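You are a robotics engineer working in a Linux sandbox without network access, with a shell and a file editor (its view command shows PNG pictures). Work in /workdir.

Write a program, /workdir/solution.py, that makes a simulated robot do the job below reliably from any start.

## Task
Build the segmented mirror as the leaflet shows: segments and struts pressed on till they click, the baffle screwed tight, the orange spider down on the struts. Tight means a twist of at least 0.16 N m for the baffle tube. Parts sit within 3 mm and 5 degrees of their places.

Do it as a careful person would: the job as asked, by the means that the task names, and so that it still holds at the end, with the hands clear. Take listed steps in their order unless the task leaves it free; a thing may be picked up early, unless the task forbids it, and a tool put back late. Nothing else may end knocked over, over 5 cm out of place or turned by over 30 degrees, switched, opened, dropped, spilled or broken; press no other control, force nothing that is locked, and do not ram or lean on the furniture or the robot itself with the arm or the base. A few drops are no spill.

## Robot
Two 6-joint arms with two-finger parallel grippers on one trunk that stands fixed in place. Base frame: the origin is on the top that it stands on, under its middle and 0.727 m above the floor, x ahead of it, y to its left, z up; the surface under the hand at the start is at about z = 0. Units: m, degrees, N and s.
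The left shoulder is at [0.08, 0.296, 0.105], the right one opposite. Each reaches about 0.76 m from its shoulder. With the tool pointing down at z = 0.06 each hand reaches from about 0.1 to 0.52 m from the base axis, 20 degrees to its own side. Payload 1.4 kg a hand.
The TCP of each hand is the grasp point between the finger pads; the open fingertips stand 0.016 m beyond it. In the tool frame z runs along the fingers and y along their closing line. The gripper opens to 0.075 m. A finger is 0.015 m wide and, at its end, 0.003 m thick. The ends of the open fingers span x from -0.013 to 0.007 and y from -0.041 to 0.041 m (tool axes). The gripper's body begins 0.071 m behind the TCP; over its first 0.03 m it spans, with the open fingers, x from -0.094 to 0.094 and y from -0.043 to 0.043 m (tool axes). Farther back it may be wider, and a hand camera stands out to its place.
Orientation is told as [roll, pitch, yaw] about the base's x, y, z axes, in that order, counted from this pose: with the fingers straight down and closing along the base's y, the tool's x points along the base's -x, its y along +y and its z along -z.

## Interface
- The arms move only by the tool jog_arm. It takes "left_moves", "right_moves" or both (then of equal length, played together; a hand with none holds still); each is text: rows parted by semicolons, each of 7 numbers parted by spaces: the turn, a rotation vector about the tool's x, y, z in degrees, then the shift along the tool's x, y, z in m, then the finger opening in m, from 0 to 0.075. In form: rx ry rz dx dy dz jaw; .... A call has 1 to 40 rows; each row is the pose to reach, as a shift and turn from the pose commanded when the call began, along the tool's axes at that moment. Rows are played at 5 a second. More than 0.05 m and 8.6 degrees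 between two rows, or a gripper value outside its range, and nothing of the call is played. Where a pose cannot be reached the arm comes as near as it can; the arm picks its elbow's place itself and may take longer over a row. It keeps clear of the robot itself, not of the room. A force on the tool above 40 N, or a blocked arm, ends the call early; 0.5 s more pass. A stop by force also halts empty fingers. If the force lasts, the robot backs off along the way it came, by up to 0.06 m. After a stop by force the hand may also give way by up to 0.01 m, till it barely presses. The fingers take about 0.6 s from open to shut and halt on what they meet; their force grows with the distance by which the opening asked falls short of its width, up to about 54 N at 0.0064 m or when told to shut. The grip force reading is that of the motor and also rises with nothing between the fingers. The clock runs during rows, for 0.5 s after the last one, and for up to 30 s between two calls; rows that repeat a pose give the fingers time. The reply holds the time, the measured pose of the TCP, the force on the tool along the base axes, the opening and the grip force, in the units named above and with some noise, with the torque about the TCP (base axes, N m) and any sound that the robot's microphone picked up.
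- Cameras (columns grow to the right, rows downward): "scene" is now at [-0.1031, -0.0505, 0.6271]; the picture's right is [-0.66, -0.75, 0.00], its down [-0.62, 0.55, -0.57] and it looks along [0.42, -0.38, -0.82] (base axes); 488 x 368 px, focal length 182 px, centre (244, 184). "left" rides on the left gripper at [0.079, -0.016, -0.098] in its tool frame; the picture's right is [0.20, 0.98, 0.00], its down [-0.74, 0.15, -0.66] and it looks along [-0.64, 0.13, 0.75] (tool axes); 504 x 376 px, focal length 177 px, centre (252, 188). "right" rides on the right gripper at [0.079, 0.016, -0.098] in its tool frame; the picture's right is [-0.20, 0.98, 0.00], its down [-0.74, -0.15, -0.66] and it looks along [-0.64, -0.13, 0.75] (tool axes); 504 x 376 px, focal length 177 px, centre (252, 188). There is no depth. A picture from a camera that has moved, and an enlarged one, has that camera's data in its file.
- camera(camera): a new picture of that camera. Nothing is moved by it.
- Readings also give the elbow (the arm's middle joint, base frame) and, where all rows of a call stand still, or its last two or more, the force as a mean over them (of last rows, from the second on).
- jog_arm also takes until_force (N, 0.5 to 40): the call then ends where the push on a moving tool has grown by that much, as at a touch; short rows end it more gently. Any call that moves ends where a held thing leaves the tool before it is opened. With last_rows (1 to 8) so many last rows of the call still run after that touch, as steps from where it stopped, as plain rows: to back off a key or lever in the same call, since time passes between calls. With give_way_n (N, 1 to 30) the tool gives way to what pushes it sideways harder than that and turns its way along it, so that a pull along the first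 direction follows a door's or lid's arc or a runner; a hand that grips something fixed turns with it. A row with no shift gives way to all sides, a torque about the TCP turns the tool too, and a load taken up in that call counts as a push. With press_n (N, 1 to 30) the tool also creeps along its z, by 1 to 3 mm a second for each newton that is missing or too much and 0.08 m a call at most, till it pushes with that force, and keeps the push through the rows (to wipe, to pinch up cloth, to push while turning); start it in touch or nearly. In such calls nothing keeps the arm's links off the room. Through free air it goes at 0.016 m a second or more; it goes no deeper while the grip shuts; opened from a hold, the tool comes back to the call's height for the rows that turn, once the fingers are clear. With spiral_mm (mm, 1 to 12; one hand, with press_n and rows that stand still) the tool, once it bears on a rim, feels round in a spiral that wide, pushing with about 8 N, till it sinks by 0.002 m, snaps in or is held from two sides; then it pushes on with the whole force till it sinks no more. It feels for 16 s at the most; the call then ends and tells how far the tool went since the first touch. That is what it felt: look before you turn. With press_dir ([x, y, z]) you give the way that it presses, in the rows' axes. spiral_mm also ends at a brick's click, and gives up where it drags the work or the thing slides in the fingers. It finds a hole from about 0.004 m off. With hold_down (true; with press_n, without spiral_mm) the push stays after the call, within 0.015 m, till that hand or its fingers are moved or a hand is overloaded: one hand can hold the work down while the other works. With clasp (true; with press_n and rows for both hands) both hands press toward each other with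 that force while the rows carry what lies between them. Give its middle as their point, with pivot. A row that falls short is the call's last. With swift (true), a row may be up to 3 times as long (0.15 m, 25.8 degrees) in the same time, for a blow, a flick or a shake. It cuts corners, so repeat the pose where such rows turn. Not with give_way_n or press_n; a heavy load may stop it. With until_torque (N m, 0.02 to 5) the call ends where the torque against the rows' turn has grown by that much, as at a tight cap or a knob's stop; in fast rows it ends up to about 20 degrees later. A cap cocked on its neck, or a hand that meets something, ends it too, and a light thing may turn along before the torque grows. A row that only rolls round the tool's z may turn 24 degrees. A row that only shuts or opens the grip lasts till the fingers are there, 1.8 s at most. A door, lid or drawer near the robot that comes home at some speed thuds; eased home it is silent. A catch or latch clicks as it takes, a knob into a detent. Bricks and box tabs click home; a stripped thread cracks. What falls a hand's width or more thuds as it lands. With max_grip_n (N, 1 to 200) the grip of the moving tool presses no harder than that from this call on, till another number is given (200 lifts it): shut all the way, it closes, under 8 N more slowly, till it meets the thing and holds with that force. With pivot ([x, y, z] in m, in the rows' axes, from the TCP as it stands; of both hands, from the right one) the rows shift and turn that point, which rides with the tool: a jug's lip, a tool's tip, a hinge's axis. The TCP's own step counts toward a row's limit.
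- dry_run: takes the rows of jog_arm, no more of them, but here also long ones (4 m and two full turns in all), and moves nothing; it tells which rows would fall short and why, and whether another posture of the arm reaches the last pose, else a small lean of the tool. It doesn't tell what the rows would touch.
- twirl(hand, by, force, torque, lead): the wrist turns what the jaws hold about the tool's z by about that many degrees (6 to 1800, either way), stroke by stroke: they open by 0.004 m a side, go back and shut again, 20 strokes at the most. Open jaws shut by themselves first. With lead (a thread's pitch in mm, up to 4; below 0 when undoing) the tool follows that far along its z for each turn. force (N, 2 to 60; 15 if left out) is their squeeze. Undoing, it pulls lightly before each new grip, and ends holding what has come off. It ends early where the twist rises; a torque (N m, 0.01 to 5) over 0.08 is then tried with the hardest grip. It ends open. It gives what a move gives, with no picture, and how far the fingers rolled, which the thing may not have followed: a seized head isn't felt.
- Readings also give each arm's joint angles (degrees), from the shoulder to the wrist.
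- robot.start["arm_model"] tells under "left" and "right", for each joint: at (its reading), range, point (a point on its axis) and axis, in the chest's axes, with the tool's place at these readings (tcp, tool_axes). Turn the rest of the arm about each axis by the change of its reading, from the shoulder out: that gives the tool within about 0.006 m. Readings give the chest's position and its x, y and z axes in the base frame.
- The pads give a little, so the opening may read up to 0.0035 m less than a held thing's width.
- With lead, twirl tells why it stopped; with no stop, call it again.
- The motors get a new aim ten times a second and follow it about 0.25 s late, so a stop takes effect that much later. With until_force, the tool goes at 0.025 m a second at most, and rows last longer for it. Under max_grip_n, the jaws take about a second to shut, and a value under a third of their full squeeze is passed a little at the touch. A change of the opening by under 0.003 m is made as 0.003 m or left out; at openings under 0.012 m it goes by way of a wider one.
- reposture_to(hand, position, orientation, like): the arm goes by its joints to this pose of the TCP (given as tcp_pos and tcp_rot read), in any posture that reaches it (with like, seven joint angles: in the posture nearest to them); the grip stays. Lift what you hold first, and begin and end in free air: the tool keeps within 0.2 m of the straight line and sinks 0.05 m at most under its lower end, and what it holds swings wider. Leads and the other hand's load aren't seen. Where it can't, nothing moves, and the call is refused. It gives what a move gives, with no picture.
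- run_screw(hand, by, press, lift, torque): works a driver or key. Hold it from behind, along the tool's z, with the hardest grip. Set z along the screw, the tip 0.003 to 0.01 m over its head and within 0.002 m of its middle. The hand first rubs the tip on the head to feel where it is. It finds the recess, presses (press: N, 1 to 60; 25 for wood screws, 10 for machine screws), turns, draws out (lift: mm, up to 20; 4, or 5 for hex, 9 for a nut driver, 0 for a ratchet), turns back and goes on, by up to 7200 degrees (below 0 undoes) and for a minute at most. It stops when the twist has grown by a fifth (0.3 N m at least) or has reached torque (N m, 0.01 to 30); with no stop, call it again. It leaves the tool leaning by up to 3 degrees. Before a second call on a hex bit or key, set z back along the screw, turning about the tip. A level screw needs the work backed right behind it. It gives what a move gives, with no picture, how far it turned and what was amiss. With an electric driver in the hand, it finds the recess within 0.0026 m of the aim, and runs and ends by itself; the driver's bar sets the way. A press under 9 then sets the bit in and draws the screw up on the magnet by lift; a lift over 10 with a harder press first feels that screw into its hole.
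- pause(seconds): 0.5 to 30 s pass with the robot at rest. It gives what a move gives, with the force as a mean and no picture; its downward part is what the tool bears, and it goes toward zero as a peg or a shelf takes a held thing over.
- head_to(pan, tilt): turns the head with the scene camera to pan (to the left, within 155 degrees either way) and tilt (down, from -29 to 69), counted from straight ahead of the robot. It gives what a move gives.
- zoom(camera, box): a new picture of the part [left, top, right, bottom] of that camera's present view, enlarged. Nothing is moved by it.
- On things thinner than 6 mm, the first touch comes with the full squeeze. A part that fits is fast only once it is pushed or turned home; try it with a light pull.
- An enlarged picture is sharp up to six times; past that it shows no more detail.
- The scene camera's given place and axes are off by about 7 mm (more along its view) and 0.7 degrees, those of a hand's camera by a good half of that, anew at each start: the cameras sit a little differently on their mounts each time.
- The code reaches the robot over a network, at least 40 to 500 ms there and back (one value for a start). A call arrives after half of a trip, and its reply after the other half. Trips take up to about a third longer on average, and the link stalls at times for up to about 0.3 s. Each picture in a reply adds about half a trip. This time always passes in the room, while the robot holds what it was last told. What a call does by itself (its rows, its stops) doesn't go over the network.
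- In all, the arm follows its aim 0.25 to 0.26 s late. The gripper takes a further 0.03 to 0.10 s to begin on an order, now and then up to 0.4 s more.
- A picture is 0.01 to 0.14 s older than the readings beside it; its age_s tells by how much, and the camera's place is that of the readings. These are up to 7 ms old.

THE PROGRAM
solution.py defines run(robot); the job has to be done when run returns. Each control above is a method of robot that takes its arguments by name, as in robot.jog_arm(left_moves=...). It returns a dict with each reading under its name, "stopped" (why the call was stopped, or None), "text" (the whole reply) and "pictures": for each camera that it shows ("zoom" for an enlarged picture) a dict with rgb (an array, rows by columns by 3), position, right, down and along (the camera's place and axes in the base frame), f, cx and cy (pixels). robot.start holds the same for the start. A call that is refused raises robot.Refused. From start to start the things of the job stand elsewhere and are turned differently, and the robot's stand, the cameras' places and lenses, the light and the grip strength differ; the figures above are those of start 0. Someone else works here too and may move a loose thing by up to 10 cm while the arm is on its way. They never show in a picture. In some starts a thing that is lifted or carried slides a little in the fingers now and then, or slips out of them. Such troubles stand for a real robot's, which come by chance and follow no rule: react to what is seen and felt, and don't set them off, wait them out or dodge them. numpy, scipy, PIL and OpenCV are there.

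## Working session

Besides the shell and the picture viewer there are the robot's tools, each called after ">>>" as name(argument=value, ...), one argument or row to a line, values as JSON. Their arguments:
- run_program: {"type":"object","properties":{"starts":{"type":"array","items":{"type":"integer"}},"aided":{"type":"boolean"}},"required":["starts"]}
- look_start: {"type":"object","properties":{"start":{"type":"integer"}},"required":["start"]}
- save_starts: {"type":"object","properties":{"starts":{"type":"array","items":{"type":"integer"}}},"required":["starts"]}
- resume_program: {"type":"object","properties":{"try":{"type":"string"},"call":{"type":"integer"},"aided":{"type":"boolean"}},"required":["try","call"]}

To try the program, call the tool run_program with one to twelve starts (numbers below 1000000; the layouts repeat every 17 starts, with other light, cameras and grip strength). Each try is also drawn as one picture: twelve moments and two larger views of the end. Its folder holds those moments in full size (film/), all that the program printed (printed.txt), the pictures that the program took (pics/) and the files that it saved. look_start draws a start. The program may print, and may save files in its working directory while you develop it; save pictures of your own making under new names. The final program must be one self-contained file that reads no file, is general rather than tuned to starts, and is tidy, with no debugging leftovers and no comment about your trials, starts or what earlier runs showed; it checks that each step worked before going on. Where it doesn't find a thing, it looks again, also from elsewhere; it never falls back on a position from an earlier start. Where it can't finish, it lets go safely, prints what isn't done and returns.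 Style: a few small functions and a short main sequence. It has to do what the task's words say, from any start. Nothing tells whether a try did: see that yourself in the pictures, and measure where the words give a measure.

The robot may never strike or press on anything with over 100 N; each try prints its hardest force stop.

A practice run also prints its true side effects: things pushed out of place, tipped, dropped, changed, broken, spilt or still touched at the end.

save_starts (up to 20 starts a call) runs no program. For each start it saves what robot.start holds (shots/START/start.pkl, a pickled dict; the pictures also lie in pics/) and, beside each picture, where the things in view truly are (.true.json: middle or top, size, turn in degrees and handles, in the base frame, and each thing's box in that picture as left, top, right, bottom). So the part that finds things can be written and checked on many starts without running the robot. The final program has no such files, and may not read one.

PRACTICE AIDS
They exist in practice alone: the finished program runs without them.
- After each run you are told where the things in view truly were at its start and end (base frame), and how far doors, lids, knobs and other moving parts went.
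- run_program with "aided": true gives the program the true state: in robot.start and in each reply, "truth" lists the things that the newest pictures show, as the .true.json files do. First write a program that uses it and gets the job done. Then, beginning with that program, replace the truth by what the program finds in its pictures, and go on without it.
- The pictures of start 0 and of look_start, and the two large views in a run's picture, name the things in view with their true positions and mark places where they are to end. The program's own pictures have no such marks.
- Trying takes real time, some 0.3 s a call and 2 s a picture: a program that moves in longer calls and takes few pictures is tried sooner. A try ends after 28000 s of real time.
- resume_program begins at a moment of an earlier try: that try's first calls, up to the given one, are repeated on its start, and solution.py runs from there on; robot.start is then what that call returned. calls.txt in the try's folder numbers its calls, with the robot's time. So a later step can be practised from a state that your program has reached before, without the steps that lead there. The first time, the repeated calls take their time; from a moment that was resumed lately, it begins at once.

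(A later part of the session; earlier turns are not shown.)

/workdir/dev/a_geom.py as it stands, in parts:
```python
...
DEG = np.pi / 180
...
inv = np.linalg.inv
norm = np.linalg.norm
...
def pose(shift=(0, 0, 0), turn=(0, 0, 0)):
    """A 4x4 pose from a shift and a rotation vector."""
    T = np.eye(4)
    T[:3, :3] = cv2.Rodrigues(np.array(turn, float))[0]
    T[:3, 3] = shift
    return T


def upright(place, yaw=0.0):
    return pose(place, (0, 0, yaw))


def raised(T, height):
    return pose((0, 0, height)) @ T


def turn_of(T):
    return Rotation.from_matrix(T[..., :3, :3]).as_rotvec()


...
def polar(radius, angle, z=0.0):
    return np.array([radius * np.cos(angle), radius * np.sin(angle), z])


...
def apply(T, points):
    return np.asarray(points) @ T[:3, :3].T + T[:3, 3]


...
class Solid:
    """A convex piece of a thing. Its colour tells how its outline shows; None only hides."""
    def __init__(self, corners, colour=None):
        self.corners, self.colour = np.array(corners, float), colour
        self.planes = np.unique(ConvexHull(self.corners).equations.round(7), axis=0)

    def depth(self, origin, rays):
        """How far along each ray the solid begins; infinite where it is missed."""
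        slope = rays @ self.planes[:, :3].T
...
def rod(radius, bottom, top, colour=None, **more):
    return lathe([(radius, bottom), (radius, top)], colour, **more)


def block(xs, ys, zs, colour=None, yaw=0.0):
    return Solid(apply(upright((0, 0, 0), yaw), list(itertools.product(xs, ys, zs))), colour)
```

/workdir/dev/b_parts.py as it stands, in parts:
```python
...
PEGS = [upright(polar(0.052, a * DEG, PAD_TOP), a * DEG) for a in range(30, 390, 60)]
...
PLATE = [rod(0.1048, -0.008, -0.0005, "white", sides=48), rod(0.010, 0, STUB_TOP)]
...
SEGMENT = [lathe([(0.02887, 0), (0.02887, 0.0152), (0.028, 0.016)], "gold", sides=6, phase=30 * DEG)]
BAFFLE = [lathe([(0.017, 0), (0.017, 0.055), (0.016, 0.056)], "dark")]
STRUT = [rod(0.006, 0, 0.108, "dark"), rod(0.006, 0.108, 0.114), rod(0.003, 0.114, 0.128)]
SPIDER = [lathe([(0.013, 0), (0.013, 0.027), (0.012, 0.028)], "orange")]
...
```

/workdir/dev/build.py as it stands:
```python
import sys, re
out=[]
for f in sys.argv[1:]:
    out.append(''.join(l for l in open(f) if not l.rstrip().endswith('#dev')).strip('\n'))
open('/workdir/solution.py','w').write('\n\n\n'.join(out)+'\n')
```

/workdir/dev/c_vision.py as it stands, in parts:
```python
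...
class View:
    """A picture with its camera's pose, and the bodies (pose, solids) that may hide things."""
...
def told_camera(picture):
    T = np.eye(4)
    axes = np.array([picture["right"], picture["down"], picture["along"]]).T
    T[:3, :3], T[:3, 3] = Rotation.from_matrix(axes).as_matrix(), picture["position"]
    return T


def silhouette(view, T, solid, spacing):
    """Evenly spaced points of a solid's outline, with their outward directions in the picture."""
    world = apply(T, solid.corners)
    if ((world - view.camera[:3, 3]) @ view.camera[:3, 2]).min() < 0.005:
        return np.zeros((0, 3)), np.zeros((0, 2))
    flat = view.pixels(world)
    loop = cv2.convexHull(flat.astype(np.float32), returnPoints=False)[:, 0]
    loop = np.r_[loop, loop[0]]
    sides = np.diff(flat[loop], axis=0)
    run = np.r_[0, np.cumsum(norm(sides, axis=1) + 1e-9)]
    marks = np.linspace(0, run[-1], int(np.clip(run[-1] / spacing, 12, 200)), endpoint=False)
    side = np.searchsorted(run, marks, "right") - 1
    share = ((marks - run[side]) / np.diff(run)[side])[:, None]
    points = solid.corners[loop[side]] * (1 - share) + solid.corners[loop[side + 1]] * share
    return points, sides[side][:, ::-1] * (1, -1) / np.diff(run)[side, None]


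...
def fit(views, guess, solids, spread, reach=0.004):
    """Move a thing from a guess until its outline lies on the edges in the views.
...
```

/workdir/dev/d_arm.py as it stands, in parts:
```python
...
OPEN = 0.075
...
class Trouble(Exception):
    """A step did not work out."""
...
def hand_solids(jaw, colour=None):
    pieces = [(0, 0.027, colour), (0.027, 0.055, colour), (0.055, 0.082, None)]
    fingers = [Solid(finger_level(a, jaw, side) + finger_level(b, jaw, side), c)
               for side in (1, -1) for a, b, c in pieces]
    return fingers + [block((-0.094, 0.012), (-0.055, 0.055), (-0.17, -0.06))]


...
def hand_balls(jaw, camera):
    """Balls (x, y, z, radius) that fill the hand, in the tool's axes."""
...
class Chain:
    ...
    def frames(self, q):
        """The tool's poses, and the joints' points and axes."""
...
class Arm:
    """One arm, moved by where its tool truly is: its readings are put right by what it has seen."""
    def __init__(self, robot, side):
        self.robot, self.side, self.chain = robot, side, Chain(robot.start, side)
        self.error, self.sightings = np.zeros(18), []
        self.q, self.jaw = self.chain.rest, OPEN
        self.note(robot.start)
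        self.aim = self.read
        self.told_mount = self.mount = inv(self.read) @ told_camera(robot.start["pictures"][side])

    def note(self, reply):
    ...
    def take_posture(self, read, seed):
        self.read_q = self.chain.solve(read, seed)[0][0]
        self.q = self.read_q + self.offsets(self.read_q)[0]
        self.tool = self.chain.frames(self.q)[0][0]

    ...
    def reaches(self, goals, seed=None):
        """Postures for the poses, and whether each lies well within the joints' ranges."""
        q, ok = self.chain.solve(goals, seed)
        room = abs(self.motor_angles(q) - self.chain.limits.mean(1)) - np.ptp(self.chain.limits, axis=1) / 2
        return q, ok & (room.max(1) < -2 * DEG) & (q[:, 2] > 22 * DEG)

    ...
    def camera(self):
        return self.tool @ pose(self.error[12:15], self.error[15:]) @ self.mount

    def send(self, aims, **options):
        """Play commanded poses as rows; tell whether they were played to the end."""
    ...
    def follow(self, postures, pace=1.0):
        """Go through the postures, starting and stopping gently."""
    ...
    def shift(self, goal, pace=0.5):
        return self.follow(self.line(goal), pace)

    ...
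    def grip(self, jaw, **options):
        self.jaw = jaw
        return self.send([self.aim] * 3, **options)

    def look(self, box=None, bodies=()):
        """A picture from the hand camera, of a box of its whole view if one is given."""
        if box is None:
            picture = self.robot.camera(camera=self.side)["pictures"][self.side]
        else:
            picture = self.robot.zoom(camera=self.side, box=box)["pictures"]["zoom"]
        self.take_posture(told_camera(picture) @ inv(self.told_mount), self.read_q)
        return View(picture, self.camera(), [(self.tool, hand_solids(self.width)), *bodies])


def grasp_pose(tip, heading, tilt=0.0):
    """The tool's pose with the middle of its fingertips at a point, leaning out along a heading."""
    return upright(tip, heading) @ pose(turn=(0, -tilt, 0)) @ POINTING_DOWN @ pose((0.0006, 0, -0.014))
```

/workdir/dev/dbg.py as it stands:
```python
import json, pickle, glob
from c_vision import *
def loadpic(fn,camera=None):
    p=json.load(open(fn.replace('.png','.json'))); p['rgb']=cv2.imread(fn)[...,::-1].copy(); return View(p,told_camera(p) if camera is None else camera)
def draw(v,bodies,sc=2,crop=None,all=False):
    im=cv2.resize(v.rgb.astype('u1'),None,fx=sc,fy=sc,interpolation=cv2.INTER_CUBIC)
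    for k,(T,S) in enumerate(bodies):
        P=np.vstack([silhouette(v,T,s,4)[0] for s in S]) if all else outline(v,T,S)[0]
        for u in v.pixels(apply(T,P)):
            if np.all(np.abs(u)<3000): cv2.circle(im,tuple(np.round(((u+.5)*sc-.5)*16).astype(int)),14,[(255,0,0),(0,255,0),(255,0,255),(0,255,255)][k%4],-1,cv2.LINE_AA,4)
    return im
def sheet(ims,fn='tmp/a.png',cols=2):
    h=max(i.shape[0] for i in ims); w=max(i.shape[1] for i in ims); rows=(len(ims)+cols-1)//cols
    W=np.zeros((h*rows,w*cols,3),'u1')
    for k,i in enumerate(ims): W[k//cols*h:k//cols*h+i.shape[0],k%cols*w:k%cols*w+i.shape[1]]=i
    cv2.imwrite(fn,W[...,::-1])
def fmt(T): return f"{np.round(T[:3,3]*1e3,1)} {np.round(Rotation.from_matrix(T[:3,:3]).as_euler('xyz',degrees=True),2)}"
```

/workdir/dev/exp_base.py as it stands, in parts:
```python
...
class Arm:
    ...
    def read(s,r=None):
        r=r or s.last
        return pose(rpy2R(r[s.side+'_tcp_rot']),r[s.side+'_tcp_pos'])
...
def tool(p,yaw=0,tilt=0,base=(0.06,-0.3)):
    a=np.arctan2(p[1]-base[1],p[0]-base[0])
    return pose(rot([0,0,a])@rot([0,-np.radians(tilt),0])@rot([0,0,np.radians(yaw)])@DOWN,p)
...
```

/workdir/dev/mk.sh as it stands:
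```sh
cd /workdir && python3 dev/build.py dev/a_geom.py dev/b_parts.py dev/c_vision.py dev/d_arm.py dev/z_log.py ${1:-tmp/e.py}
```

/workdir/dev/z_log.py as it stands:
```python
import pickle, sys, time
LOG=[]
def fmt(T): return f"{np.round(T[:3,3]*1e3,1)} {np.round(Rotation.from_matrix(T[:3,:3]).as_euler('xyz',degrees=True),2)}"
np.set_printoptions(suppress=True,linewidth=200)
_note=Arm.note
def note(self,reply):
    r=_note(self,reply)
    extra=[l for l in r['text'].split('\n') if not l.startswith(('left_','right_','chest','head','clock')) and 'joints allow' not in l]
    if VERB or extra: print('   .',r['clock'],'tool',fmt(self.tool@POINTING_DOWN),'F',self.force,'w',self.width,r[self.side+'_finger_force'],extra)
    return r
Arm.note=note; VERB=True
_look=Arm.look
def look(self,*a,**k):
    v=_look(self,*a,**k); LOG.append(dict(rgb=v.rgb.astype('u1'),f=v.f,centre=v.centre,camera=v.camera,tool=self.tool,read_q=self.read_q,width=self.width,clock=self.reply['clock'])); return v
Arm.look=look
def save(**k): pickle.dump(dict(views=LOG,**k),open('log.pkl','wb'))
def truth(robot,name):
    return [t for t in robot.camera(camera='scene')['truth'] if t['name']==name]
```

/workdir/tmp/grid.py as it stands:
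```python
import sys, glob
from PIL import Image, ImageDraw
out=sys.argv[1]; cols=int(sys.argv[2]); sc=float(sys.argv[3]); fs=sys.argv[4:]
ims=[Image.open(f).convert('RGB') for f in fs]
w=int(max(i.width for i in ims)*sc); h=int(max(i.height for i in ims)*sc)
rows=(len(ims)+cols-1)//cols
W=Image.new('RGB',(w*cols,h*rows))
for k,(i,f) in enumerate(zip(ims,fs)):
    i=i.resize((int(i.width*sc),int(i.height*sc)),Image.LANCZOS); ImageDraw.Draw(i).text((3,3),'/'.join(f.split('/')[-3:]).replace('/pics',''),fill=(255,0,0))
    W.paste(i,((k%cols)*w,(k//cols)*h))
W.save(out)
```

>>> resume_program(
  try="006_start1",
  call=42,
  aided=true,
)

```text
start 1: the program ran to its end; ended at 90 s after 13 calls; force stops 0; side effects: sm segment1 is still touched; picture: runs/007_start1/film.png
truly, at the start (base frame, m): secondary mirror spider middle [0.429, -0.556, 0.014], turned 114.0 degrees; mirror segment middle [0.282, -0.052, 0.008], turned -124.0 degrees; mirror segment middle [0.219, 0.014, 0.008], turned -151.0 degrees; mirror segment middle [0.2, -0.321, 0.008], turned 29.0 degrees; mirror segment middle [0.149, -0.048, 0.008], turned 2.0 degrees; mirror segment middle [-0.042, -0.1, 0.008], turned -137.0 degrees; mirror segment middle [0.139, -0.179, 0.008], turned -74.0 degrees; baffle tube middle [0.279, -0.395, 0.028], turned 179.0 degrees; carbon strut middle [0.442, -0.329, 0.069], turned -45.0 degrees; carbon strut middle [0.477, -0.364, 0.069], turned -45.0 degrees; carbon strut middle [0.513, -0.4, 0.069], turned -45.0 degrees; leaflet middle [0.542, -0.062, 0.133], turned -53.0 degrees
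truly, at the end (base frame, m): mirror segment middle [0.282, -0.052, 0.008], turned -124.0 degrees; mirror segment middle [0.3, -0.146, 0.048], turned -164.0 degrees; mirror segment middle [0.2, -0.321, 0.008], turned 29.0 degrees; mirror segment middle [0.149, -0.048, 0.008], turned 2.0 degrees; mirror segment middle [-0.042, -0.1, 0.008], turned -137.0 degrees; mirror segment middle [0.139, -0.179, 0.008], turned -74.0 degrees; carbon strut middle [0.442, -0.329, 0.069], turned -45.0 degrees; carbon strut middle [0.477, -0.364, 0.069], turned -45.0 degrees; leaflet middle [0.542, -0.062, 0.133], turned -53.0 degrees
  0.  19.5] [-179.84   -0.61   30.1 ]
 rel [1.  0.2 8.3] [-0.15 -0.12  0.14]
   . 63.5 tool [ 312.8 -148.5   58.3] [ 0.88  0.59 45.65] F [-0.2  0.   0.8] w 0.0495 60.3 []
 rel [1.7 0.7 6.5] [-0.19 -0.16  0.25]
   . 81.4 tool [ 313.1 -146.2   50.4] [-0.41  0.1  46.35] F [-1.6 -1.   8. ] w 0.0495 59.7 ['the right tool went since the first touch: [-0.0003, 0.0005, 0.0001]']
 rel [ 0.4 -1.2 -1.4] [0.68 0.91 0.97]
clock: 81.4
left_tcp_pos: [0.3871, 0.22, 0.1484]
left_tcp_rot: [-0.2, 0.2, -0.3]
left_contact_force: [-0.1, 0.0, 0.5]
left_mean force: [0.03, 0.04, 0.03]
left_ft_torque: [0.0, 0.04, 0.02]
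left_gripper_width: 0.075
left_finger_force: 0.0
left_joint angles: [12.1, 25.1, 0.0, 68.5, 86.6, 89.7, 11.8]
left_elbow: [0.1891, 0.2721, 0.3439]
right_tcp_pos: [0.3037, -0.1517, 0.0526]
right_tcp_rot: [0.3, 2.7, 46.1]
right_contact_force: [-1.6, -1.0, 8.0]
right_mean force: [1.58, 1.06, 8.69]
right_ft_torque: [0.04, -0.03, 0.05]
right_gripper_width: 0.0495
right_finger_force: 59.7
right_joint angles: [33.5, 16.8, 0.0, 102.4, 63.5, 90.3, -12.6]
right_elbow: [0.14, -0.2469, 0.3578]
right joints allow a turn about the tool's z of: [130.0, -110.0]
the right tool went since the first touch: [-0.0003, 0.0005, 0.0001]
chest position: [-0.0001, 0.0001, 0.1049]
chest axes: [[1.0, 0.0, 0.0001], [0.0, 1.0, 0.0], [-0.0001, 0.0, 1.0]]
head pan, tilt: [-30.2, 59.4]
seen [-1.  -0.1 -1. ] [0.78 1.53 0.83] [ 0.1  0.  19.4] [-179.78   -0.95   30.12]
   . 83.4 tool [ 313.2 -146.    50.4] [-0.41  0.1  46.35] F [-0.2 -0.5  8.8] w 0.0495 60.5 []
   . 84.7 tool [ 313.2 -146.    50.4] [-0.41  0.1  46.35] F [ 0.2 -0.6  9. ] w 0.0495 59.9 []
 rel [ 0.2 -1.4 -1.4] [0.68 0.91 0.97]
{'name': 'mirror segment', 'centre': [0.302, -0.147, 0.041], 'size': [0.05, 0.058, 0.016], 'yaw': -164.0, 'tilt': 1, 'foot_top_z': [0.033, 0.049]}
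   . 86.0 tool [ 313.5 -146.6   51.1] [-0.2   0.19 46.05] F [-0.5 -0.7  2.2] w 0.0495 59.8 []
 rel [ 0.1 -0.7 -0.8] [0.55 0.72 0.67]
   . 87.1 tool [ 313.  -146.1   52.6] [-0.1   0.19 46.15] F [-1.7 -2.8 -2.3] w 0.0495 59.4 []
 rel [ 0.5 -1.4  0.7] [0.47 0.67 0.77]
   . 88.2 tool [ 313.7 -146.2   55.3] [-0.01  0.29 46.05] F [-2.2 -1.8 -2.6] w 0.0495 60.1 []
 rel [-0.1 -1.1  3.5] [0.43 0.54 0.66]
   . 89.3 tool [ 312.2 -145.1   58.2] [ 0.7   0.49 45.95] F [-0.1  0.3 -2.4] w 0.0495 60.0 []
 rel [ 1.2 -2.7  6.3] [-0.08  0.02  0.56]
{'name': 'mirror segment', 'centre': [0.3, -0.146, 0.048], 'size': [0.05, 0.058, 0.016], 'yaw': -164.0, 'tilt': 1, 'foot_top_z': [0.04, 0.057]}
```

```bash
cd /workdir && tail -16 runs/007_start1/calls.txt; head -5 runs/007_start1/printed.txt | cut -c1-600; cat > tmp/e.py <<'E'
def restore(robot,run,start,side='right'):
    L=pickle.load(open(f'/workdir/runs/{run}/log.pkl','rb')); S=pickle.load(open(f'/workdir/shots/{start}/start.pkl','rb'))
    class R: pass
    r=R(); r.start=S; a=Arm(r,side); a.robot=robot; a.error=L['error']; a.mount=L['mount']; a.note(robot.pause(seconds=0.5)); a.aim=a.read; a.jaw=0
    return a,L['plate']
def run(robot):
    a,plate=restore(robot,'006_start1',1)
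    H=pose((0,0,0.0196))@pose(turn=(np.pi,0,0))@upright((0,0,0),-30.28*DEG)
    v=a.look([84,0,420,251]); f=fit([v],a.tool@H,SEGMENT,[.003]*3+[.03]*3,0.002); H=inv(a.tool)@f.pose; print('held',f.share,fmt(H)); v.bodies.append((f.pose,SEGMENT))
    P=fit([v],plate,PLATE,[.003]*3+[.005]*3).pose
    seat=min([PEGS[1]@upright((0,0,0),k*60*DEG) for k in range(6)],key=lambda o:norm(turn_of(inv(P@o)@f.pose)))
    rel=lambda: print(' rel',fmt(inv(P@seat)@a.tool@H))
    rel()
    for k in range(7):
        a.send([raised(a.aim,-0.002)]*2); rel()
    v=a.look([84,0,420,251]); f=fit([v],a.tool@H,SEGMENT,[.003]*3+[.03]*3,0.002); v.bodies.append((f.pose,SEGMENT)); P2=fit([v],plate,PLATE,[.003]*3+[.005]*3).pose; print('seen',fmt(inv(P2@seat)@f.pose),fmt(inv(a.tool)@f.pose))
    print(truth(robot,'mirror segment')[1])
    for k in range(7):
        a.send([raised(a.aim,0.003)]*2); rel()
    a.send([raised(a.aim,-0.005)]*2); rel()
    a.grip(0.058); a.shift(raised(a.tool,0.03)); v=a.look([84,0,420,251])
    P=fit([v],plate,PLATE,[.003]*3+[.005]*3).pose; f=fit([v],P@seat,SEGMENT,[.003]*3+[.03]*3); print('final',fmt(inv(P@seat)@f.pose),f.share)
    print(truth(robot,'mirror segment')[1])
    save(error=a.error,mount=a.mount,plate=plate)
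E
sh dev/mk.sh
```

```text
40 58.7 s jog_arm
41 59.8 s jog_arm
42 60.9 s jog_arm
43 62.1 s pause
44 62.3 s zoom
45 63.5 s jog_arm
46 81.4 s jog_arm
47 81.6 s zoom
48 83.4 s pause
49 84.7 s jog_arm
50 84.9 s camera
51 86.0 s jog_arm
52 87.1 s jog_arm
53 88.2 s jog_arm
54 89.3 s jog_arm
55 89.5 s camera
dict_keys(['stopped', 'text', 'clock', 'left_tcp_pos', 'left_tcp_rot', 'left_contact_force', 'left_ft_torque', 'left_gripper_width', 'left_finger_force', 'left_joint angles', 'left_elbow', 'right_tcp_pos', 'right_tcp_rot', 'right_contact_force', 'right_ft_torque', 'right_gripper_width', 'right_finger_force', 'right_joint angles', 'right_elbow', "right joints allow a turn about the tool's z of", 'chest position', 'chest axes', 'head pan, tilt', 'truth', 'pictures', 'arm_model'])
   . 0.0 tool [ 158.6 -540.3  131.9] [-0.6  0.3 -0.4] F [ 0.3 -0.4  1.2] w 0.075 0.1 []
   . 62.1 tool [ 313.3 -148.    60.3] [ 0.89  0.59 45.55] F [-0.5  0.4  0.7] w 0.0495 60.2 []
held 0.9156626506024096 [ 0.1  0.  19.5] [-179.84   -0.61   30.1 ]
 rel [1.  0.2 8.3] [-0.15 -0.12  0.14]
```

>>> resume_program(
  try="007_start1",
  call=47,
  aided=true,
)

```text
start 1: the program ran to its end; ended at 104 s after 23 calls; force stops 0; side effects: none; picture: runs/008_start1/film.png
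truly, at the start (base frame, m): secondary mirror spider middle [0.429, -0.556, 0.014], turned 114.0 degrees; mirror segment middle [0.282, -0.052, 0.008], turned -124.0 degrees; mirror segment middle [0.219, 0.014, 0.008], turned -151.0 degrees; mirror segment middle [0.2, -0.321, 0.008], turned 29.0 degrees; mirror segment middle [0.149, -0.048, 0.008], turned 2.0 degrees; mirror segment middle [-0.042, -0.1, 0.008], turned -137.0 degrees; mirror segment middle [0.139, -0.179, 0.008], turned -74.0 degrees; baffle tube middle [0.279, -0.395, 0.028], turned 179.0 degrees; carbon strut middle [0.442, -0.329, 0.069], turned -45.0 degrees; carbon strut middle [0.477, -0.364, 0.069], turned -45.0 degrees; carbon strut middle [0.513, -0.4, 0.069], turned -45.0 degrees; leaflet middle [0.542, -0.062, 0.133], turned -53.0 degrees
truly, at the end (base frame, m): mirror segment middle [0.282, -0.052, 0.008], turned -124.0 degrees; mirror segment middle [0.303, -0.147, 0.04], turned -164.0 degrees; mirror segment middle [0.2, -0.321, 0.008], turned 29.0 degrees; mirror segment middle [0.149, -0.048, 0.008], turned 2.0 degrees; mirror segment middle [-0.042, -0.1, 0.008], turned -137.0 degrees; mirror segment middle [0.139, -0.179, 0.008], turned -74.0 degrees; carbon strut middle [0.442, -0.329, 0.069], turned -45.0 degrees; carbon strut middle [0.477, -0.364, 0.069], turned -45.0 degrees; leaflet middle [0.542, -0.062, 0.133], turned -53.0 degrees
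   . 85.4 tool [ 313.7 -145.9   48.9] [-0.41 -0.2  46.26] F [ 2.5 -0.3 15.3] w 0.0495 59.7 ['heard: snap']
 rel [-1.5 -0.1 -2.6] [0.64 1.2  0.73]
   . 86.5 tool [ 313.5 -146.8   48.4] [-0.41 -0.2  46.16] F [ 5.2  2.3 20.7] w 0.0495 60.0 []
 rel [-1.1  0.7 -3.1] [0.64 1.2  0.63]
   . 87.6 tool [ 312.6 -147.2   47.5] [-0.31 -0.01 46.15] F [ 4.6  2.1 21.5] w 0.0495 59.6 []
 rel [-0.   0.8 -3.9] [0.65 0.98 0.63]
   . 88.7 tool [ 312.4 -147.6   47. ] [-0.21  0.09 46.15] F [ 3.7  2.  25.1] w 0.0495 60.5 []
 rel [ 0.3  1.2 -4.4] [0.62 0.84 0.63]
   . 89.8 tool [ 311.8 -147.2   46.1] [-0.21  0.29 46.25] F [ 5.5  2.2 28.3] w 0.0495 60.1 []
 rel [ 0.9  0.6 -5.4] [0.72 0.67 0.73]
   . 90.9 tool [ 311.6 -147.9   44.4] [-0.11  0.19 46.25] F [ 5.3  3.1 28.7] w 0.0495 59.6 []
 rel [ 1.2  1.3 -7.1] [0.59 0.71 0.73]
seen [ 1.3 -0.4 -9. ] [0.85 0.67 0.56] [ 0.2 -0.  19.2] [-179.34   -0.65   30.21]
{'name': 'mirror segment', 'centre': [0.303, -0.147, 0.04], 'size': [0.05, 0.058, 0.016], 'yaw': -164.0, 'tilt': 0, 'foot_top_z': [0.032, 0.048]}
   . 92.6 tool [ 311.9 -147.2   45.8] [-0.11  0.09 46.25] F [ 1.2  0.6 24.9] w 0.0495 60.0 []
 rel [ 0.7  0.6 -5.6] [0.53 0.79 0.73]
   . 93.7 tool [ 313.3 -146.    48. ] [-0.21 -0.2  46.26] F [ 0.7 -0.5 22.8] w 0.0495 60.1 []
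 rel [-1.  -0.2 -3.5] [0.47 1.1  0.73]
   . 94.8 tool [ 313.5 -145.8   48.5] [-0.21 -0.2  46.26] F [-2.  -1.5 14.7] w 0.0495 60.1 []
 rel [-1.3 -0.3 -3. ] [0.47 1.1  0.73]
   . 95.8 tool [ 313.5 -145.6   48.9] [-0.21 -0.1  46.25] F [-3.3 -3.2  8.9] w 0.0495 59.9 []
 rel [-1.3 -0.5 -2.5] [0.52 1.01 0.73]
   . 96.9 tool [ 314.  -146.5   49.3] [-0.11  0.1  46.15] F [-3.8 -1.4  2.5] w 0.0495 59.5 []
 rel [-1.5  0.5 -2.1] [0.54 0.79 0.63]
   . 98.0 tool [ 314.  -147.    50.1] [-0.11  0.2  46.15] F [-6.4 -3.8 -6.5] w 0.0495 60.0 []
 rel [-1.3  1.  -1.4] [0.59 0.71 0.63]
   . 99.1 tool [ 314.  -147.1   50.5] [-0.11  0.29 46.05] F [ -8.1  -4.4 -12.7] w 0.0495 59.8 []
 rel [-1.3  1.1 -0.9] [0.63 0.62 0.53]
   . 100.2 tool [ 313.7 -146.2   49.8] [-0.11  0.29 46.15] F [-1.1 -0.9  0. ] w 0.0495 59.8 []
 rel [-1.2  0.2 -1.6] [0.63 0.62 0.63]
   . 101.7 tool [ 311.6 -144.3   49.9] [ 0.7   0.38 45.95] F [ 1.2 -0.1  0.1] w 0.0584 0.0 []
   . 103.6 tool [ 309.7 -143.4   82.7] [ 1.31  0.68 45.85] F [ 0.3 -0.8 -1.6] w 0.0584 0.0 []
final [-1.1  0.1 -2.4] [0.26 0.16 0.63] 0.9210526315789473
{'name': 'mirror segment', 'centre': [0.303, -0.147, 0.04], 'size': [0.05, 0.058, 0.016], 'yaw': -164.0, 'tilt': 0, 'foot_top_z': [0.032, 0.048]}
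```

```bash
cd /workdir
python3 tmp/grid.py tmp/a.png 4 1 $(for i in 0 2 3 4 5 6 7 8 9 10 11 12; do echo shots/$i/pics/000_scene.png; done); python3 - <<'E'
import json,glob,numpy as np,collections
names=collections.Counter()
for i in range(17):
    T={}
    for f in glob.glob(f'shots/{i}/pics/*.true.json'):
        d=json.load(open(f)); d=d if isinstance(d,list) else d.get('things',d)
        for t in d: T[(t['name'],tuple(t['centre']))]=t
    for k in T: names[k[0]]+=1
print(names)
print(list(T.values())[0])
E
```

```text
Counter({'mirror segment': 101, 'carbon strut': 49, 'secondary mirror spider': 17, 'baffle tube': 17, 'leaflet': 13, 'coil shield': 3})
{'name': 'secondary mirror spider', 'centre': [0.618, -0.625, 0.014], 'size': [0.173, 0.153, 0.028], 'yaw': 81.0, 'tilt': 0, 'foot_top_z': [0.0, 0.028]}
```

View /workdir/tmp/a.png

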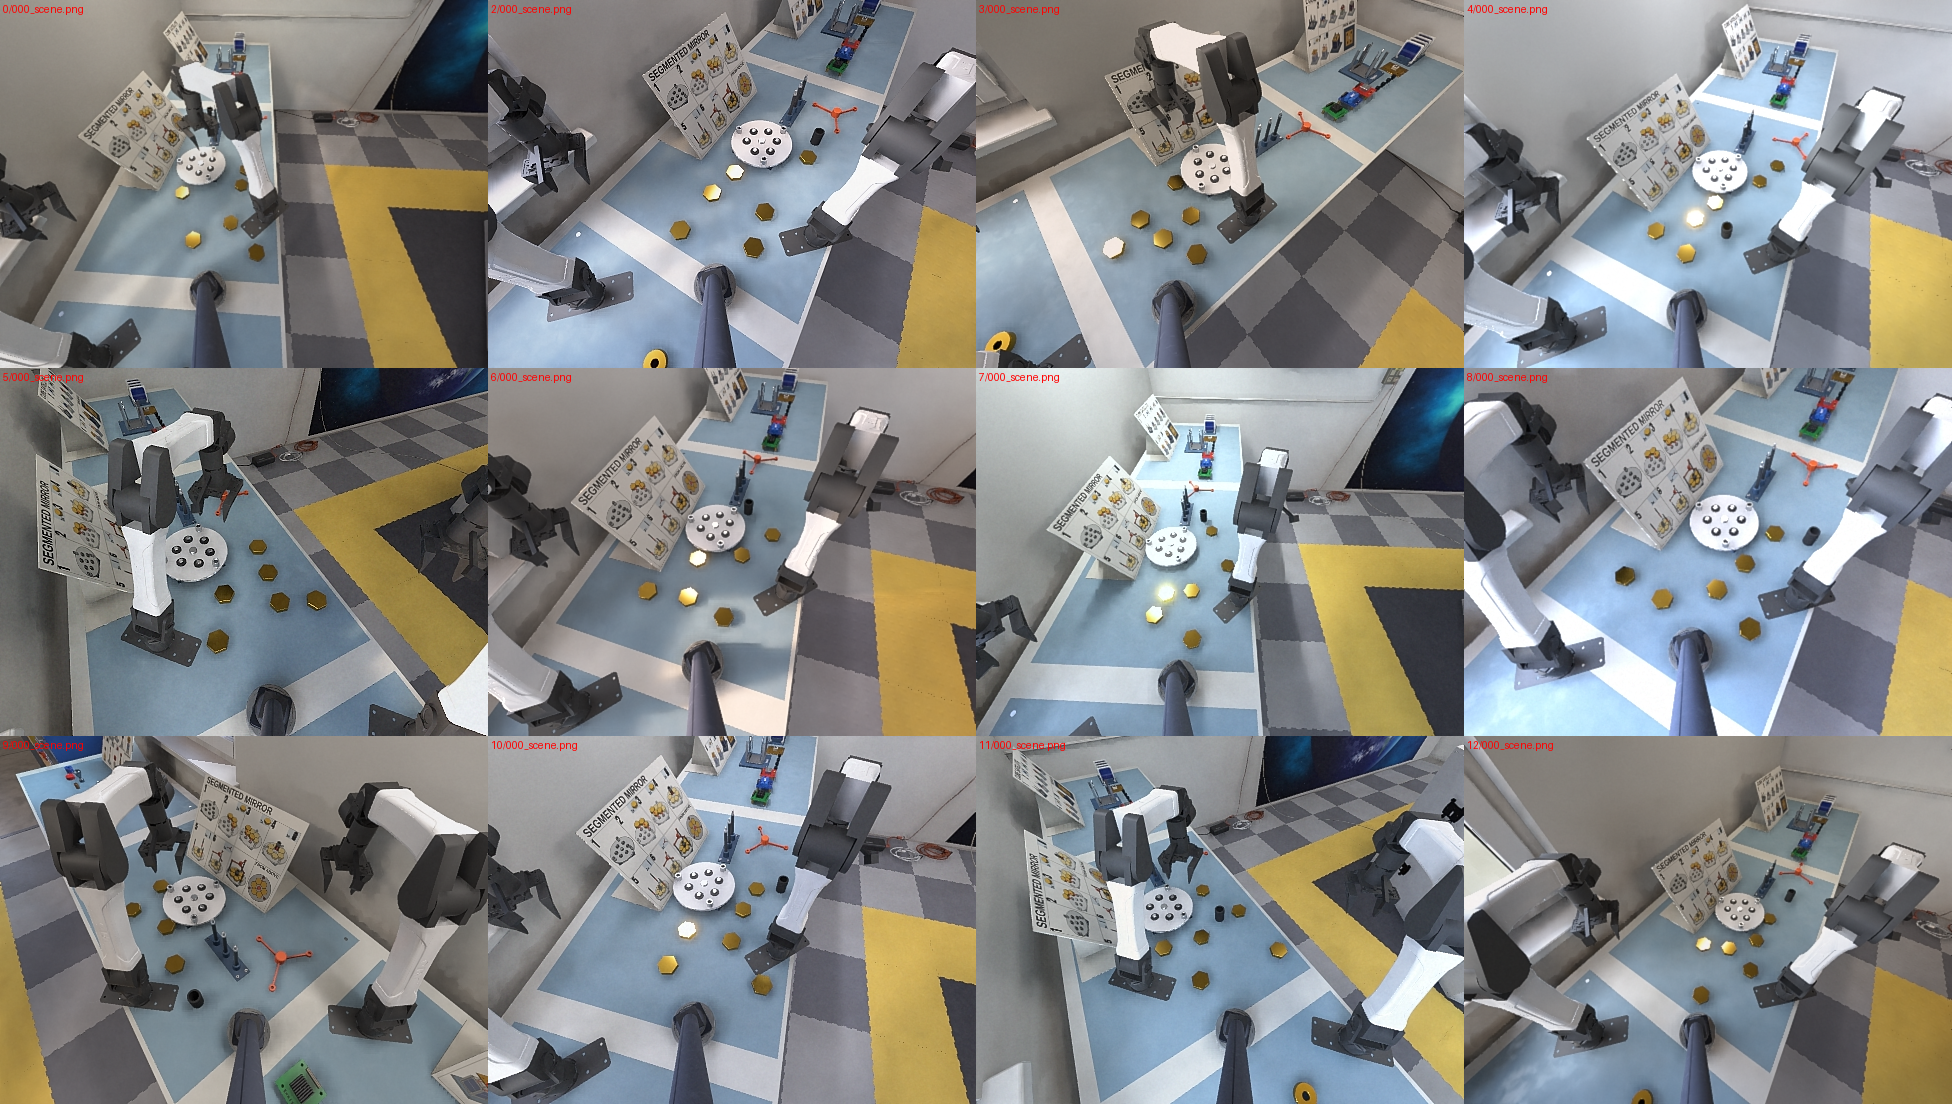

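```bash
cd /workdir && python3 - <<'E'
import re
s=open('dev/d_arm.py').read()
old=s[s.index("    def look(self"):s.index("def grasp_pose")]
new='''    def look(self, points=None, bodies=()):
        """A picture from the hand camera, enlarged round these points if any are given."""
        picture = photograph(self.robot, self.side, View(self.lens, self.camera()), points)
        self.take_posture(told_camera(picture) @ inv(self.told_mount), self.read_q)
        return View(picture, self.camera(), [(self.tool, hand_solids(self.width)), *bodies])


'''
s=s.replace(old,new)
s=s.replace('''        self.told_mount = self.mount = inv(self.read) @ told_camera(robot.start["pictures"][side])''','''        self.lens = robot.start["pictures"][side]
        self.told_mount = self.mount = inv(self.read) @ told_camera(self.lens)''')
open('dev/d_arm.py','w').write(s)
s=open('dev/c_vision.py').read()
s=s.replace('''def silhouette(''','''def photograph(robot, camera, whole, points=None):
    """A new picture, enlarged as far as these points stay in it. whole is the camera's full view."""
    size = np.array(whole.rgb.shape[1::-1])
    pixels = np.clip([(0, 0), size] if points is None else whole.pixels(points), 0, size)
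    half = size / 2 * max((np.ptp(pixels, axis=0) / size).max(), 1 / 6)
    if half[0] > 0.42 * size[0]:
        return robot.camera(camera=camera)["pictures"][camera]
    middle = np.clip((pixels.min(0) + pixels.max(0)) / 2, half, size - half)
    box = [int(round(edge)) for edge in (*(middle - half), *(middle + half))]
    return robot.zoom(camera=camera, box=box)["pictures"]["zoom"]


def silhouette(''',1)
open('dev/c_vision.py','w').write(s)
s=open('dev/a_geom.py').read()
s=s.replace('''        self.planes = np.unique(ConvexHull(self.corners).equations.round(7), axis=0)
''','''        self.planes = np.unique(ConvexHull(self.corners).equations.round(7), axis=0)
        self.middle = self.corners.mean(0)
        self.radius = norm(self.corners - self.middle, axis=1).max()
''')
s+='''

def box_round(T, solids, margin):
    """The corners of a box round a thing."""
    corners = np.vstack([solid.corners for solid in solids])
    return apply(T, list(itertools.product(*zip(corners.min(0) - margin, corners.max(0) + margin))))
'''
open('dev/a_geom.py','w').write(s)
E
cat > dev/e_plan.py <<'E'
from d_arm import *  #dev


# ---------------------------------------------------------------- keeping clear

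def clearance(arm, postures, balls, bodies):
    """For each posture, the least room between the bodies and the arm with these balls at its tool."""
    T, joints, _ = arm.chain.frames(postures)
    links = np.concatenate([np.linspace(joints[:, k], joints[:, k + 1], n, axis=1)
                            for k, n in ((1, 6), (2, 6), (3, 2))], 1)
    centres = np.concatenate([balls[:, :3] @ T[:, :3, :3].swapaxes(1, 2) + T[:, None, :3, 3], links], 1)
    radii = np.broadcast_to(np.r_[balls[:, 3], [0.045] * links.shape[1]], centres.shape[:2])
    room = np.full(radii.shape, 0.05)
    for place, solids in bodies:
        local = apply(inv(place), centres)
        for solid in solids:
            near = ((local - solid.middle) ** 2).sum(2) < (solid.radius + radii + 0.05) ** 2
            gap = (local[near] @ solid.planes[:, :3].T + solid.planes[:, 3]).max(1) - radii[near]
            room[near] = np.minimum(room[near], gap)
    return room.min(1)


def ways(arm, goal):
    """Ways to a posture, the shortest first: straight, or with the arm drawn in or up as it swings."""
    drawn = [grasp_pose(arm.chain.base + polar(r, 0, z), 0, tilt * DEG)
             for r in (0.11, 0.16, 0.22, 0.28, 0.35, 0.42, 0.5) for z in (0.06, 0.09, 0.12, 0.15, 0.19, 0.24, 0.3)
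             for tilt in (0, 20, 40, 60)]
    folds, ok = arm.reaches(drawn)
    options = [[goal]]
    for fold in folds[ok]:
        first, last = (np.r_[q[0], fold[1:5], q[5]] for q in (arm.q, goal))
        options += [[(first + last) / 2, goal], [first, goal], [last, goal], [first, last, goal]]
    length = lambda way: norm(np.diff([arm.q, *way], axis=0) * (1, 1, 1, 0.6, 0.6, 0.3), axis=1).sum()
    return sorted(options, key=length)


def route(arm, goal, balls, bodies, margin=0.025):
    """A way to a posture that keeps a margin from the bodies, or as much of it as its ends do."""
    ends = clearance(arm, [arm.q, goal], balls, bodies) - 0.002
    options = ways(arm, goal)
    for wanted in (margin, margin / 3):
        for way in options:
            for hop in (12 * DEG, 2 * DEG):
                line = np.vstack([np.linspace(a, b, 2 + int(abs(b - a).max() / hop))
                                  for a, b in zip([arm.q, *way], way)])
                gone = np.array([abs(line - end).max(1) for end in (arm.q, goal)])
                needed = np.minimum((ends[:, None] + 0.02 * gone).min(0), wanted)
                if (clearance(arm, line, balls, bodies) < needed).any():
                    break
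            else:
                return way
    raise Trouble("no clear way for the arm")
E
cat >> dev/z_log.py <<'E'
def restore(robot,run,start,side='right'):
    L=pickle.load(open(f'/workdir/runs/{run}/log.pkl','rb')); S=pickle.load(open(f'/workdir/shots/{start}/start.pkl','rb'))
    class R: pass
    r=R(); r.start=S; a=Arm(r,side); a.robot=robot; a.error=L['error']; a.mount=L['mount']; a.note(robot.pause(seconds=0.5)); a.aim=a.read; a.jaw=OPEN if a.reply[side+'_finger_force']<5 else 0
    return a,L['plate']
E
cat > dev/mk.sh <<'E'
cd /workdir && python3 dev/build.py dev/a_geom.py dev/b_parts.py dev/c_vision.py dev/d_arm.py dev/e_plan.py dev/z_log.py ${1:-tmp/e.py}
E
cat > tmp/e.py <<'E'
LEAFLET=[Solid([(x,y,z) for x in (-0.21,0.21) for y,z in ((-0.097,0),(0.097,0),(0.035,0.265))])]
def world(plate):
    off=np.array([0.013,-0.005,0])
    W=[(plate,[rod(0.105,-0.03,0.022)]),(upright((0.279,-0.395,0)+off),BAFFLE),(upright((0.443,-0.534,0)+off,84.5*DEG),SPIDER),(np.eye(4),[block((-1,1),(-1,1),(-0.1,0))])]
    W+=[(upright(np.array((x,y,0.005))+off),STRUT) for x,y in ((0.442,-0.329),(0.477,-0.364),(0.513,-0.4))]
    W+=[(upright((0.542,-0.062,0)+off,-53*DEG),LEAFLET)]
    return W
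def views(a,plate):
    W=world(plate); V=[]
    B,S,R=W[1][0][:3,3],W[2][0][:3,3],W[5][0][:3,3]*(1,1,0); P=plate[:3,3]*(1,1,0)
    for name,c,size,L in [('plate',P,(0.105,0.05),[(0,.075,23,0),(0,.075,93,0),(0,.075,-47,0),(0.03,.085,60,25),(0.03,.085,-10,30),(-0.02,0.13,23,5),(-0.03,0.075,120,-10)]),
        ('baffle',B,(0.03,0.06),[(0,.075,-22,0),(0,.075,50,0),(0,.075,-90,0),(0.05,.035,-22,10),(0.05,0.04,50,25),(0.04,0.04,-80,25),(-0.04,0.08,-22,0)]),
        ('rack',R,(0.09,0.135),[(0.07,.1,45,20),(0.07,.06,45,25),(0.11,.1,-10,20),(0.03,.17,-10,30),(0.05,.08,-100,15),(0.045,.11,20,35)]),
        ('spider',S,(0.1,0.03),[(0,.06,-31,10),(0.02,.06,30,0),(0.02,.06,-90,0),(0.05,.04,-31,35),(0.0,0.11,-31,15)])]:
        for back,z,h,t in L:
            q,ok=a.reaches(grasp_pose(c-polar(back,h*DEG,-z),h*DEG,t*DEG))
            cl=clearance(a,q,hand_balls(OPEN,a.mount[:3,3]),W)[0]
            print(name,back,z,h,t,ok,cl)
            if ok[0] and cl>0.012: V.append((name,q[0],np.array([c+polar(size[0],k*45*DEG,zz) for k in range(8) for zz in (0,size[1])])))
    return W,V
def run(robot):
    global VERB
    a,plate=restore(robot,'006_start1',1)
    W,V=views(a,plate)
    for name,q,pts in V:
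        way=route(a,q,hand_balls(OPEN,a.mount[:3,3]),W); a.follow(way)
        a.look(pts); LOG[-1]['name']=name
        if name=='rack':
            for zs in ((0,0.04),(0.10,0.14)):
                a.look(np.array([W[4][0][:3,3]*(1,1,0)+polar(0.025,k*45*DEG,zz) for k in range(8) for zz in zs])); LOG[-1]['name']='rackzoom'
    save(error=a.error,mount=a.mount,plate=plate)
E
sh dev/mk.sh && cat > tmp/t.py <<'E'
import sys; sys.path.insert(0,'/workdir')
from solution import *
import solution; solution.VERB=False
L=pickle.load(open('/workdir/runs/006_start1/log.pkl','rb')); S=pickle.load(open('/workdir/shots/1/start.pkl','rb'))
class R: start=S
a=Arm(R,'right'); a.error=L['error']; a.mount=L['mount']
W,V=views(a,L['plate'])
for n,q,p in V:
    t=time.time(); w=route(a,q,hand_balls(OPEN,a.mount[:3,3]),W); a.q=q; print(n,len(w),round(time.time()-t,2))
E
python3 tmp/t.py
```

```text
plate 0 0.075 23 0 [ True] 0.0248408316185634
plate 0 0.075 93 0 [ True] 0.02484114729907735
plate 0 0.075 -47 0 [ True] 0.024840791129673936
plate 0.03 0.085 60 25 [ True] 0.03250577543495335
plate 0.03 0.085 -10 30 [ True] 0.03203190585293457
plate -0.02 0.13 23 5 [ True] 0.05
plate -0.03 0.075 120 -10 [ True] 0.023810345767843463
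baffle 0 0.075 -22 0 [ True] 0.029085463732274542
baffle 0 0.075 50 0 [ True] 0.029051799976103413
baffle 0 0.075 -90 0 [ True] 0.02888291516506925
baffle 0.05 0.035 -22 10 [ True] 0.02984683604760427
baffle 0.05 0.04 50 25 [ True] 0.0373421494419884
baffle 0.04 0.04 -80 25 [ True] 0.030605015603821218
baffle -0.04 0.08 -22 0 [ True] 0.04200160402015391
rack 0.07 0.1 45 20 [ True] 0.03392445389775943
rack 0.07 0.06 45 25 [ True] 0.028716201638839745
rack 0.11 0.1 -10 20 [ True] 0.03746969647218142
rack 0.03 0.17 -10 30 [ True] 0.03403190944309346
rack 0.05 0.08 -100 15 [False] -0.00681754354067482
rack 0.045 0.11 20 35 [ True] 0.011872893845829294
spider 0 0.06 -31 10 [ True] 0.04057590755248691
spider 0.02 0.06 30 0 [False] 0.042621702445061346
spider 0.02 0.06 -90 0 [False] 0.04262167320452427
spider 0.05 0.04 -31 35 [ True] 0.01694177958432958
spider 0.0 0.11 -31 15 [ True] 0.05
plate 2 0.05
plate 2 0.04
plate 2 0.04
plate 2 0.04
plate 1 0.04
plate 1 0.04
plate 1 0.04
baffle 2 0.05
baffle 1 0.04
baffle 2 0.04
baffle 2 0.04
baffle 1 0.04
baffle 1 0.04
baffle 2 0.04
rack 1 0.04
rack 1 0.04
rack 2 0.04
rack 2 0.08
spider 2 0.04
spider 1 0.04
spider 1 0.04
```

```bash
cd /workdir && tail -2 runs/008_start1/calls.txt
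```

```text
69 103.8 s zoom
70 104.1 s camera
```

>>> resume_program(
  try="008_start1",
  call=70,
  aided=true,
)

```text
start 1: the program ran to its end; ended at 196 s after 51 calls; force stops 0; side effects: none; picture: runs/009_start1/film.png
truly, at the start (base frame, m): secondary mirror spider middle [0.429, -0.556, 0.014], turned 114.0 degrees; mirror segment middle [0.282, -0.052, 0.008], turned -124.0 degrees; mirror segment middle [0.219, 0.014, 0.008], turned -151.0 degrees; mirror segment middle [0.2, -0.321, 0.008], turned 29.0 degrees; mirror segment middle [0.149, -0.048, 0.008], turned 2.0 degrees; mirror segment middle [-0.042, -0.1, 0.008], turned -137.0 degrees; mirror segment middle [0.139, -0.179, 0.008], turned -74.0 degrees; baffle tube middle [0.279, -0.395, 0.028], turned 179.0 degrees; carbon strut middle [0.442, -0.329, 0.069], turned -45.0 degrees; carbon strut middle [0.477, -0.364, 0.069], turned -45.0 degrees; carbon strut middle [0.513, -0.4, 0.069], turned -45.0 degrees; leaflet middle [0.542, -0.062, 0.133], turned -53.0 degrees
truly, at the end (base frame, m): secondary mirror spider middle [0.429, -0.556, 0.014], turned 114.0 degrees; mirror segment middle [0.282, -0.052, 0.008], turned -124.0 degrees; mirror segment middle [0.303, -0.147, 0.04], turned -164.0 degrees; mirror segment middle [0.2, -0.321, 0.008], turned 29.0 degrees; mirror segment middle [0.149, -0.048, 0.008], turned 2.0 degrees; mirror segment middle [-0.042, -0.1, 0.008], turned -137.0 degrees; mirror segment middle [0.139, -0.179, 0.008], turned -74.0 degrees; baffle tube middle [0.279, -0.395, 0.028], turned 179.0 degrees; carbon strut middle [0.442, -0.329, 0.069], turned -45.0 degrees; carbon strut middle [0.477, -0.364, 0.069], turned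 -45.0 degrees; carbon strut middle [0.513, -0.4, 0.069], turned -45.0 degrees; computer board middle [0.687, -0.659, 0.02], turned -50.0 degrees; leaflet middle [0.542, -0.062, 0.133], turned -53.0 degrees; battery board middle [0.767, -0.739, 0.022], turned -41.0 degrees
5389775943
rack 0.07 0.06 45 25 [ True] 0.028716201638839745
rack 0.11 0.1 -10 20 [ True] 0.03746969647218142
rack 0.03 0.17 -10 30 [ True] 0.03403190944309346
rack 0.05 0.08 -100 15 [False] -0.00681754354067482
rack 0.045 0.11 20 35 [ True] 0.011872893845829294
spider 0 0.06 -31 10 [ True] 0.04057590755248691
spider 0.02 0.06 30 0 [False] 0.042621702445061346
spider 0.02 0.06 -90 0 [False] 0.04262167320452427
spider 0.05 0.04 -31 35 [ True] 0.01694177958432958
spider 0.0 0.11 -31 15 [ True] 0.05
   . 107.6 tool [ 349.1 -182.9   90.4] [ 0.73 -0.17 23.17] F [-4.6 -1.7 -1.1] w 0.075 0.0 []
   . 111.6 tool [ 349.  -183.    89.3] [ 0.73 -0.53 92.17] F [2.2 1.6 0.4] w 0.075 0.0 []
   . 118.0 tool [ 347.9 -182.    90.1] [ -0.15   0.63 -47.08] F [-3.1  0.2 -0.8] w 0.075 0.0 []
   . 123.5 tool [ 330.  -214.9   97. ] [  0.83 -24.58  59.02] F [ 0.5  0.8 -0.4] w 0.075 0.1 []
   . 127.5 tool [ 312.  -176.    97.5] [  0.14 -29.23  -9.93] F [ 1.2  1.1 -1. ] w 0.075 0.1 []
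   . 130.5 tool [ 366.2 -176.1  145.4] [ 0.34 -5.02 22.47] F [-4.4 -1.3 -2.2] w 0.075 0.0 []
   . 135.5 tool [ 331.7 -154.2   89.4] [  0.29   9.15 119.13] F [1.3 0.9 1. ] w 0.075 0.0 []
   . 142.2 tool [ 288.4 -398.9   89.2] [  0.04   0.34 -22.03] F [-2.2  0.4 -0.3] w 0.075 0.0 []
   . 146.4 tool [ 289.4 -399.2   88.4] [ 0.84  0.15 49.24] F [ 2.5 -1.5  0.7] w 0.075 0.0 []
   . 152.8 tool [ 287.9 -397.6   88.1] [ -0.78   0.63 -89.87] F [-0.6  1.5 -0.2] w 0.075 0.1 []
   . 157.1 tool [ 238.9 -377.2   49.8] [  0.21  -9.19 -22.63] F [ 0.2 -0.5  0.8] w 0.075 0.1 []
   . 161.3 tool [ 251.9 -441.7   51.5] [  0.54 -24.79  49.22] F [ 1.2  0.2 -0.5] w 0.075 0.0 []
   . 167.7 tool [ 280.5 -353.    51.5] [ -0.53 -24.04 -79.87] F [ 2.4 -0.9  0.7] w 0.075 0.0 []
   . 171.8 tool [ 324.7 -412.6   93.5] [  0.07   0.49 -22.43] F [ 1.9 -0.7  0.7] w 0.075 0.1 []
   . 175.8 tool [ 433.1 -423.   111.6] [  0.53 -19.63  44.08] F [ 0.9 -1.2  0.5] w 0.075 0.0 []
   . 178.4 tool [ 432.3 -421.8   70. ] [  0.98 -24.56  44.14] F [ 3.4 -1.   1.2] w 0.075 0.1 []
   . 182.8 tool [ 374.1 -348.8  111.4] [  0.45 -19.57 -10.14] F [ 0.6 -0.8 -1.5] w 0.075 0.2 []
   . 186.6 tool [ 449.4 -361.7  180.5] [  0.41 -29.33 -10.33] F [ 1.4 -0.9  1.6] w 0.075 0.0 []
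   . 190.8 tool [ 450.9 -535.8   73.5] [  0.26  -9.63 -31.43] F [ 2.  -1.9  1.3] w 0.075 0.0 []
   . 193.4 tool [ 400.6 -507.3   48.5] [ -0.17 -34.01 -31.39] F [ 4.1 -0.7  0.1] w 0.075 0.1 []
   . 195.8 tool [ 449.7 -536.   120.4] [  0.34 -14.81 -31.63] F [-5.8  3.8 -1.8] w 0.075 0.1 []
```

```bash
cd /workdir && python3 - <<'E'
import pickle,cv2,numpy as np,sys
sys.path.insert(0,'dev')
from dbg import *
L=pickle.load(open('runs/009_start1/log.pkl','rb'))['views']
print([(i,v['name'],v['rgb'].shape,round(v['f'])) for i,v in enumerate(L)])
sheet([L[i]['rgb'] for i in (7,10,11,14,15,16,17,18,19,20,24,25,26,27,28,13)],'tmp/a.png',4)
E
```

```text
[(0, 'plate', (376, 504, 3), 292), (1, 'plate', (376, 504, 3), 293), (2, 'plate', (376, 504, 3), 291), (3, 'plate', (376, 504, 3), 338), (4, 'plate', (376, 504, 3), 350), (5, 'plate', (376, 504, 3), 370), (6, 'plate', (376, 504, 3), 303), (7, 'baffle', (376, 504, 3), 774), (8, 'baffle', (376, 504, 3), 756), (9, 'baffle', (376, 504, 3), 765), (10, 'baffle', (376, 504, 3), 796), (11, 'baffle', (376, 504, 3), 858), (12, 'baffle', (376, 504, 3), 802), (13, 'baffle', (376, 504, 3), 692), (14, 'rack', (376, 504, 3), 367), (15, 'rackzoom', (376, 504, 3), 1056), (16, 'rackzoom', (376, 504, 3), 1056), (17, 'rack', (376, 504, 3), 333), (18, 'rackzoom', (376, 504, 3), 1062), (19, 'rackzoom', (376, 504, 3), 1056), (20, 'rack', (376, 504, 3), 450), (21, 'rackzoom', (376, 504, 3), 1062), (22, 'rackzoom', (376, 504, 3), 1062), (23, 'rack', (376, 504, 3), 354), (24, 'rackzoom', (376, 504, 3), 1024), (25, 'rackzoom', (376, 504, 3), 756), (26, 'spider', (376, 504, 3), 314), (27, 'spider', (376, 504, 3), 429), (28, 'spider', (376, 504, 3), 378)]
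```

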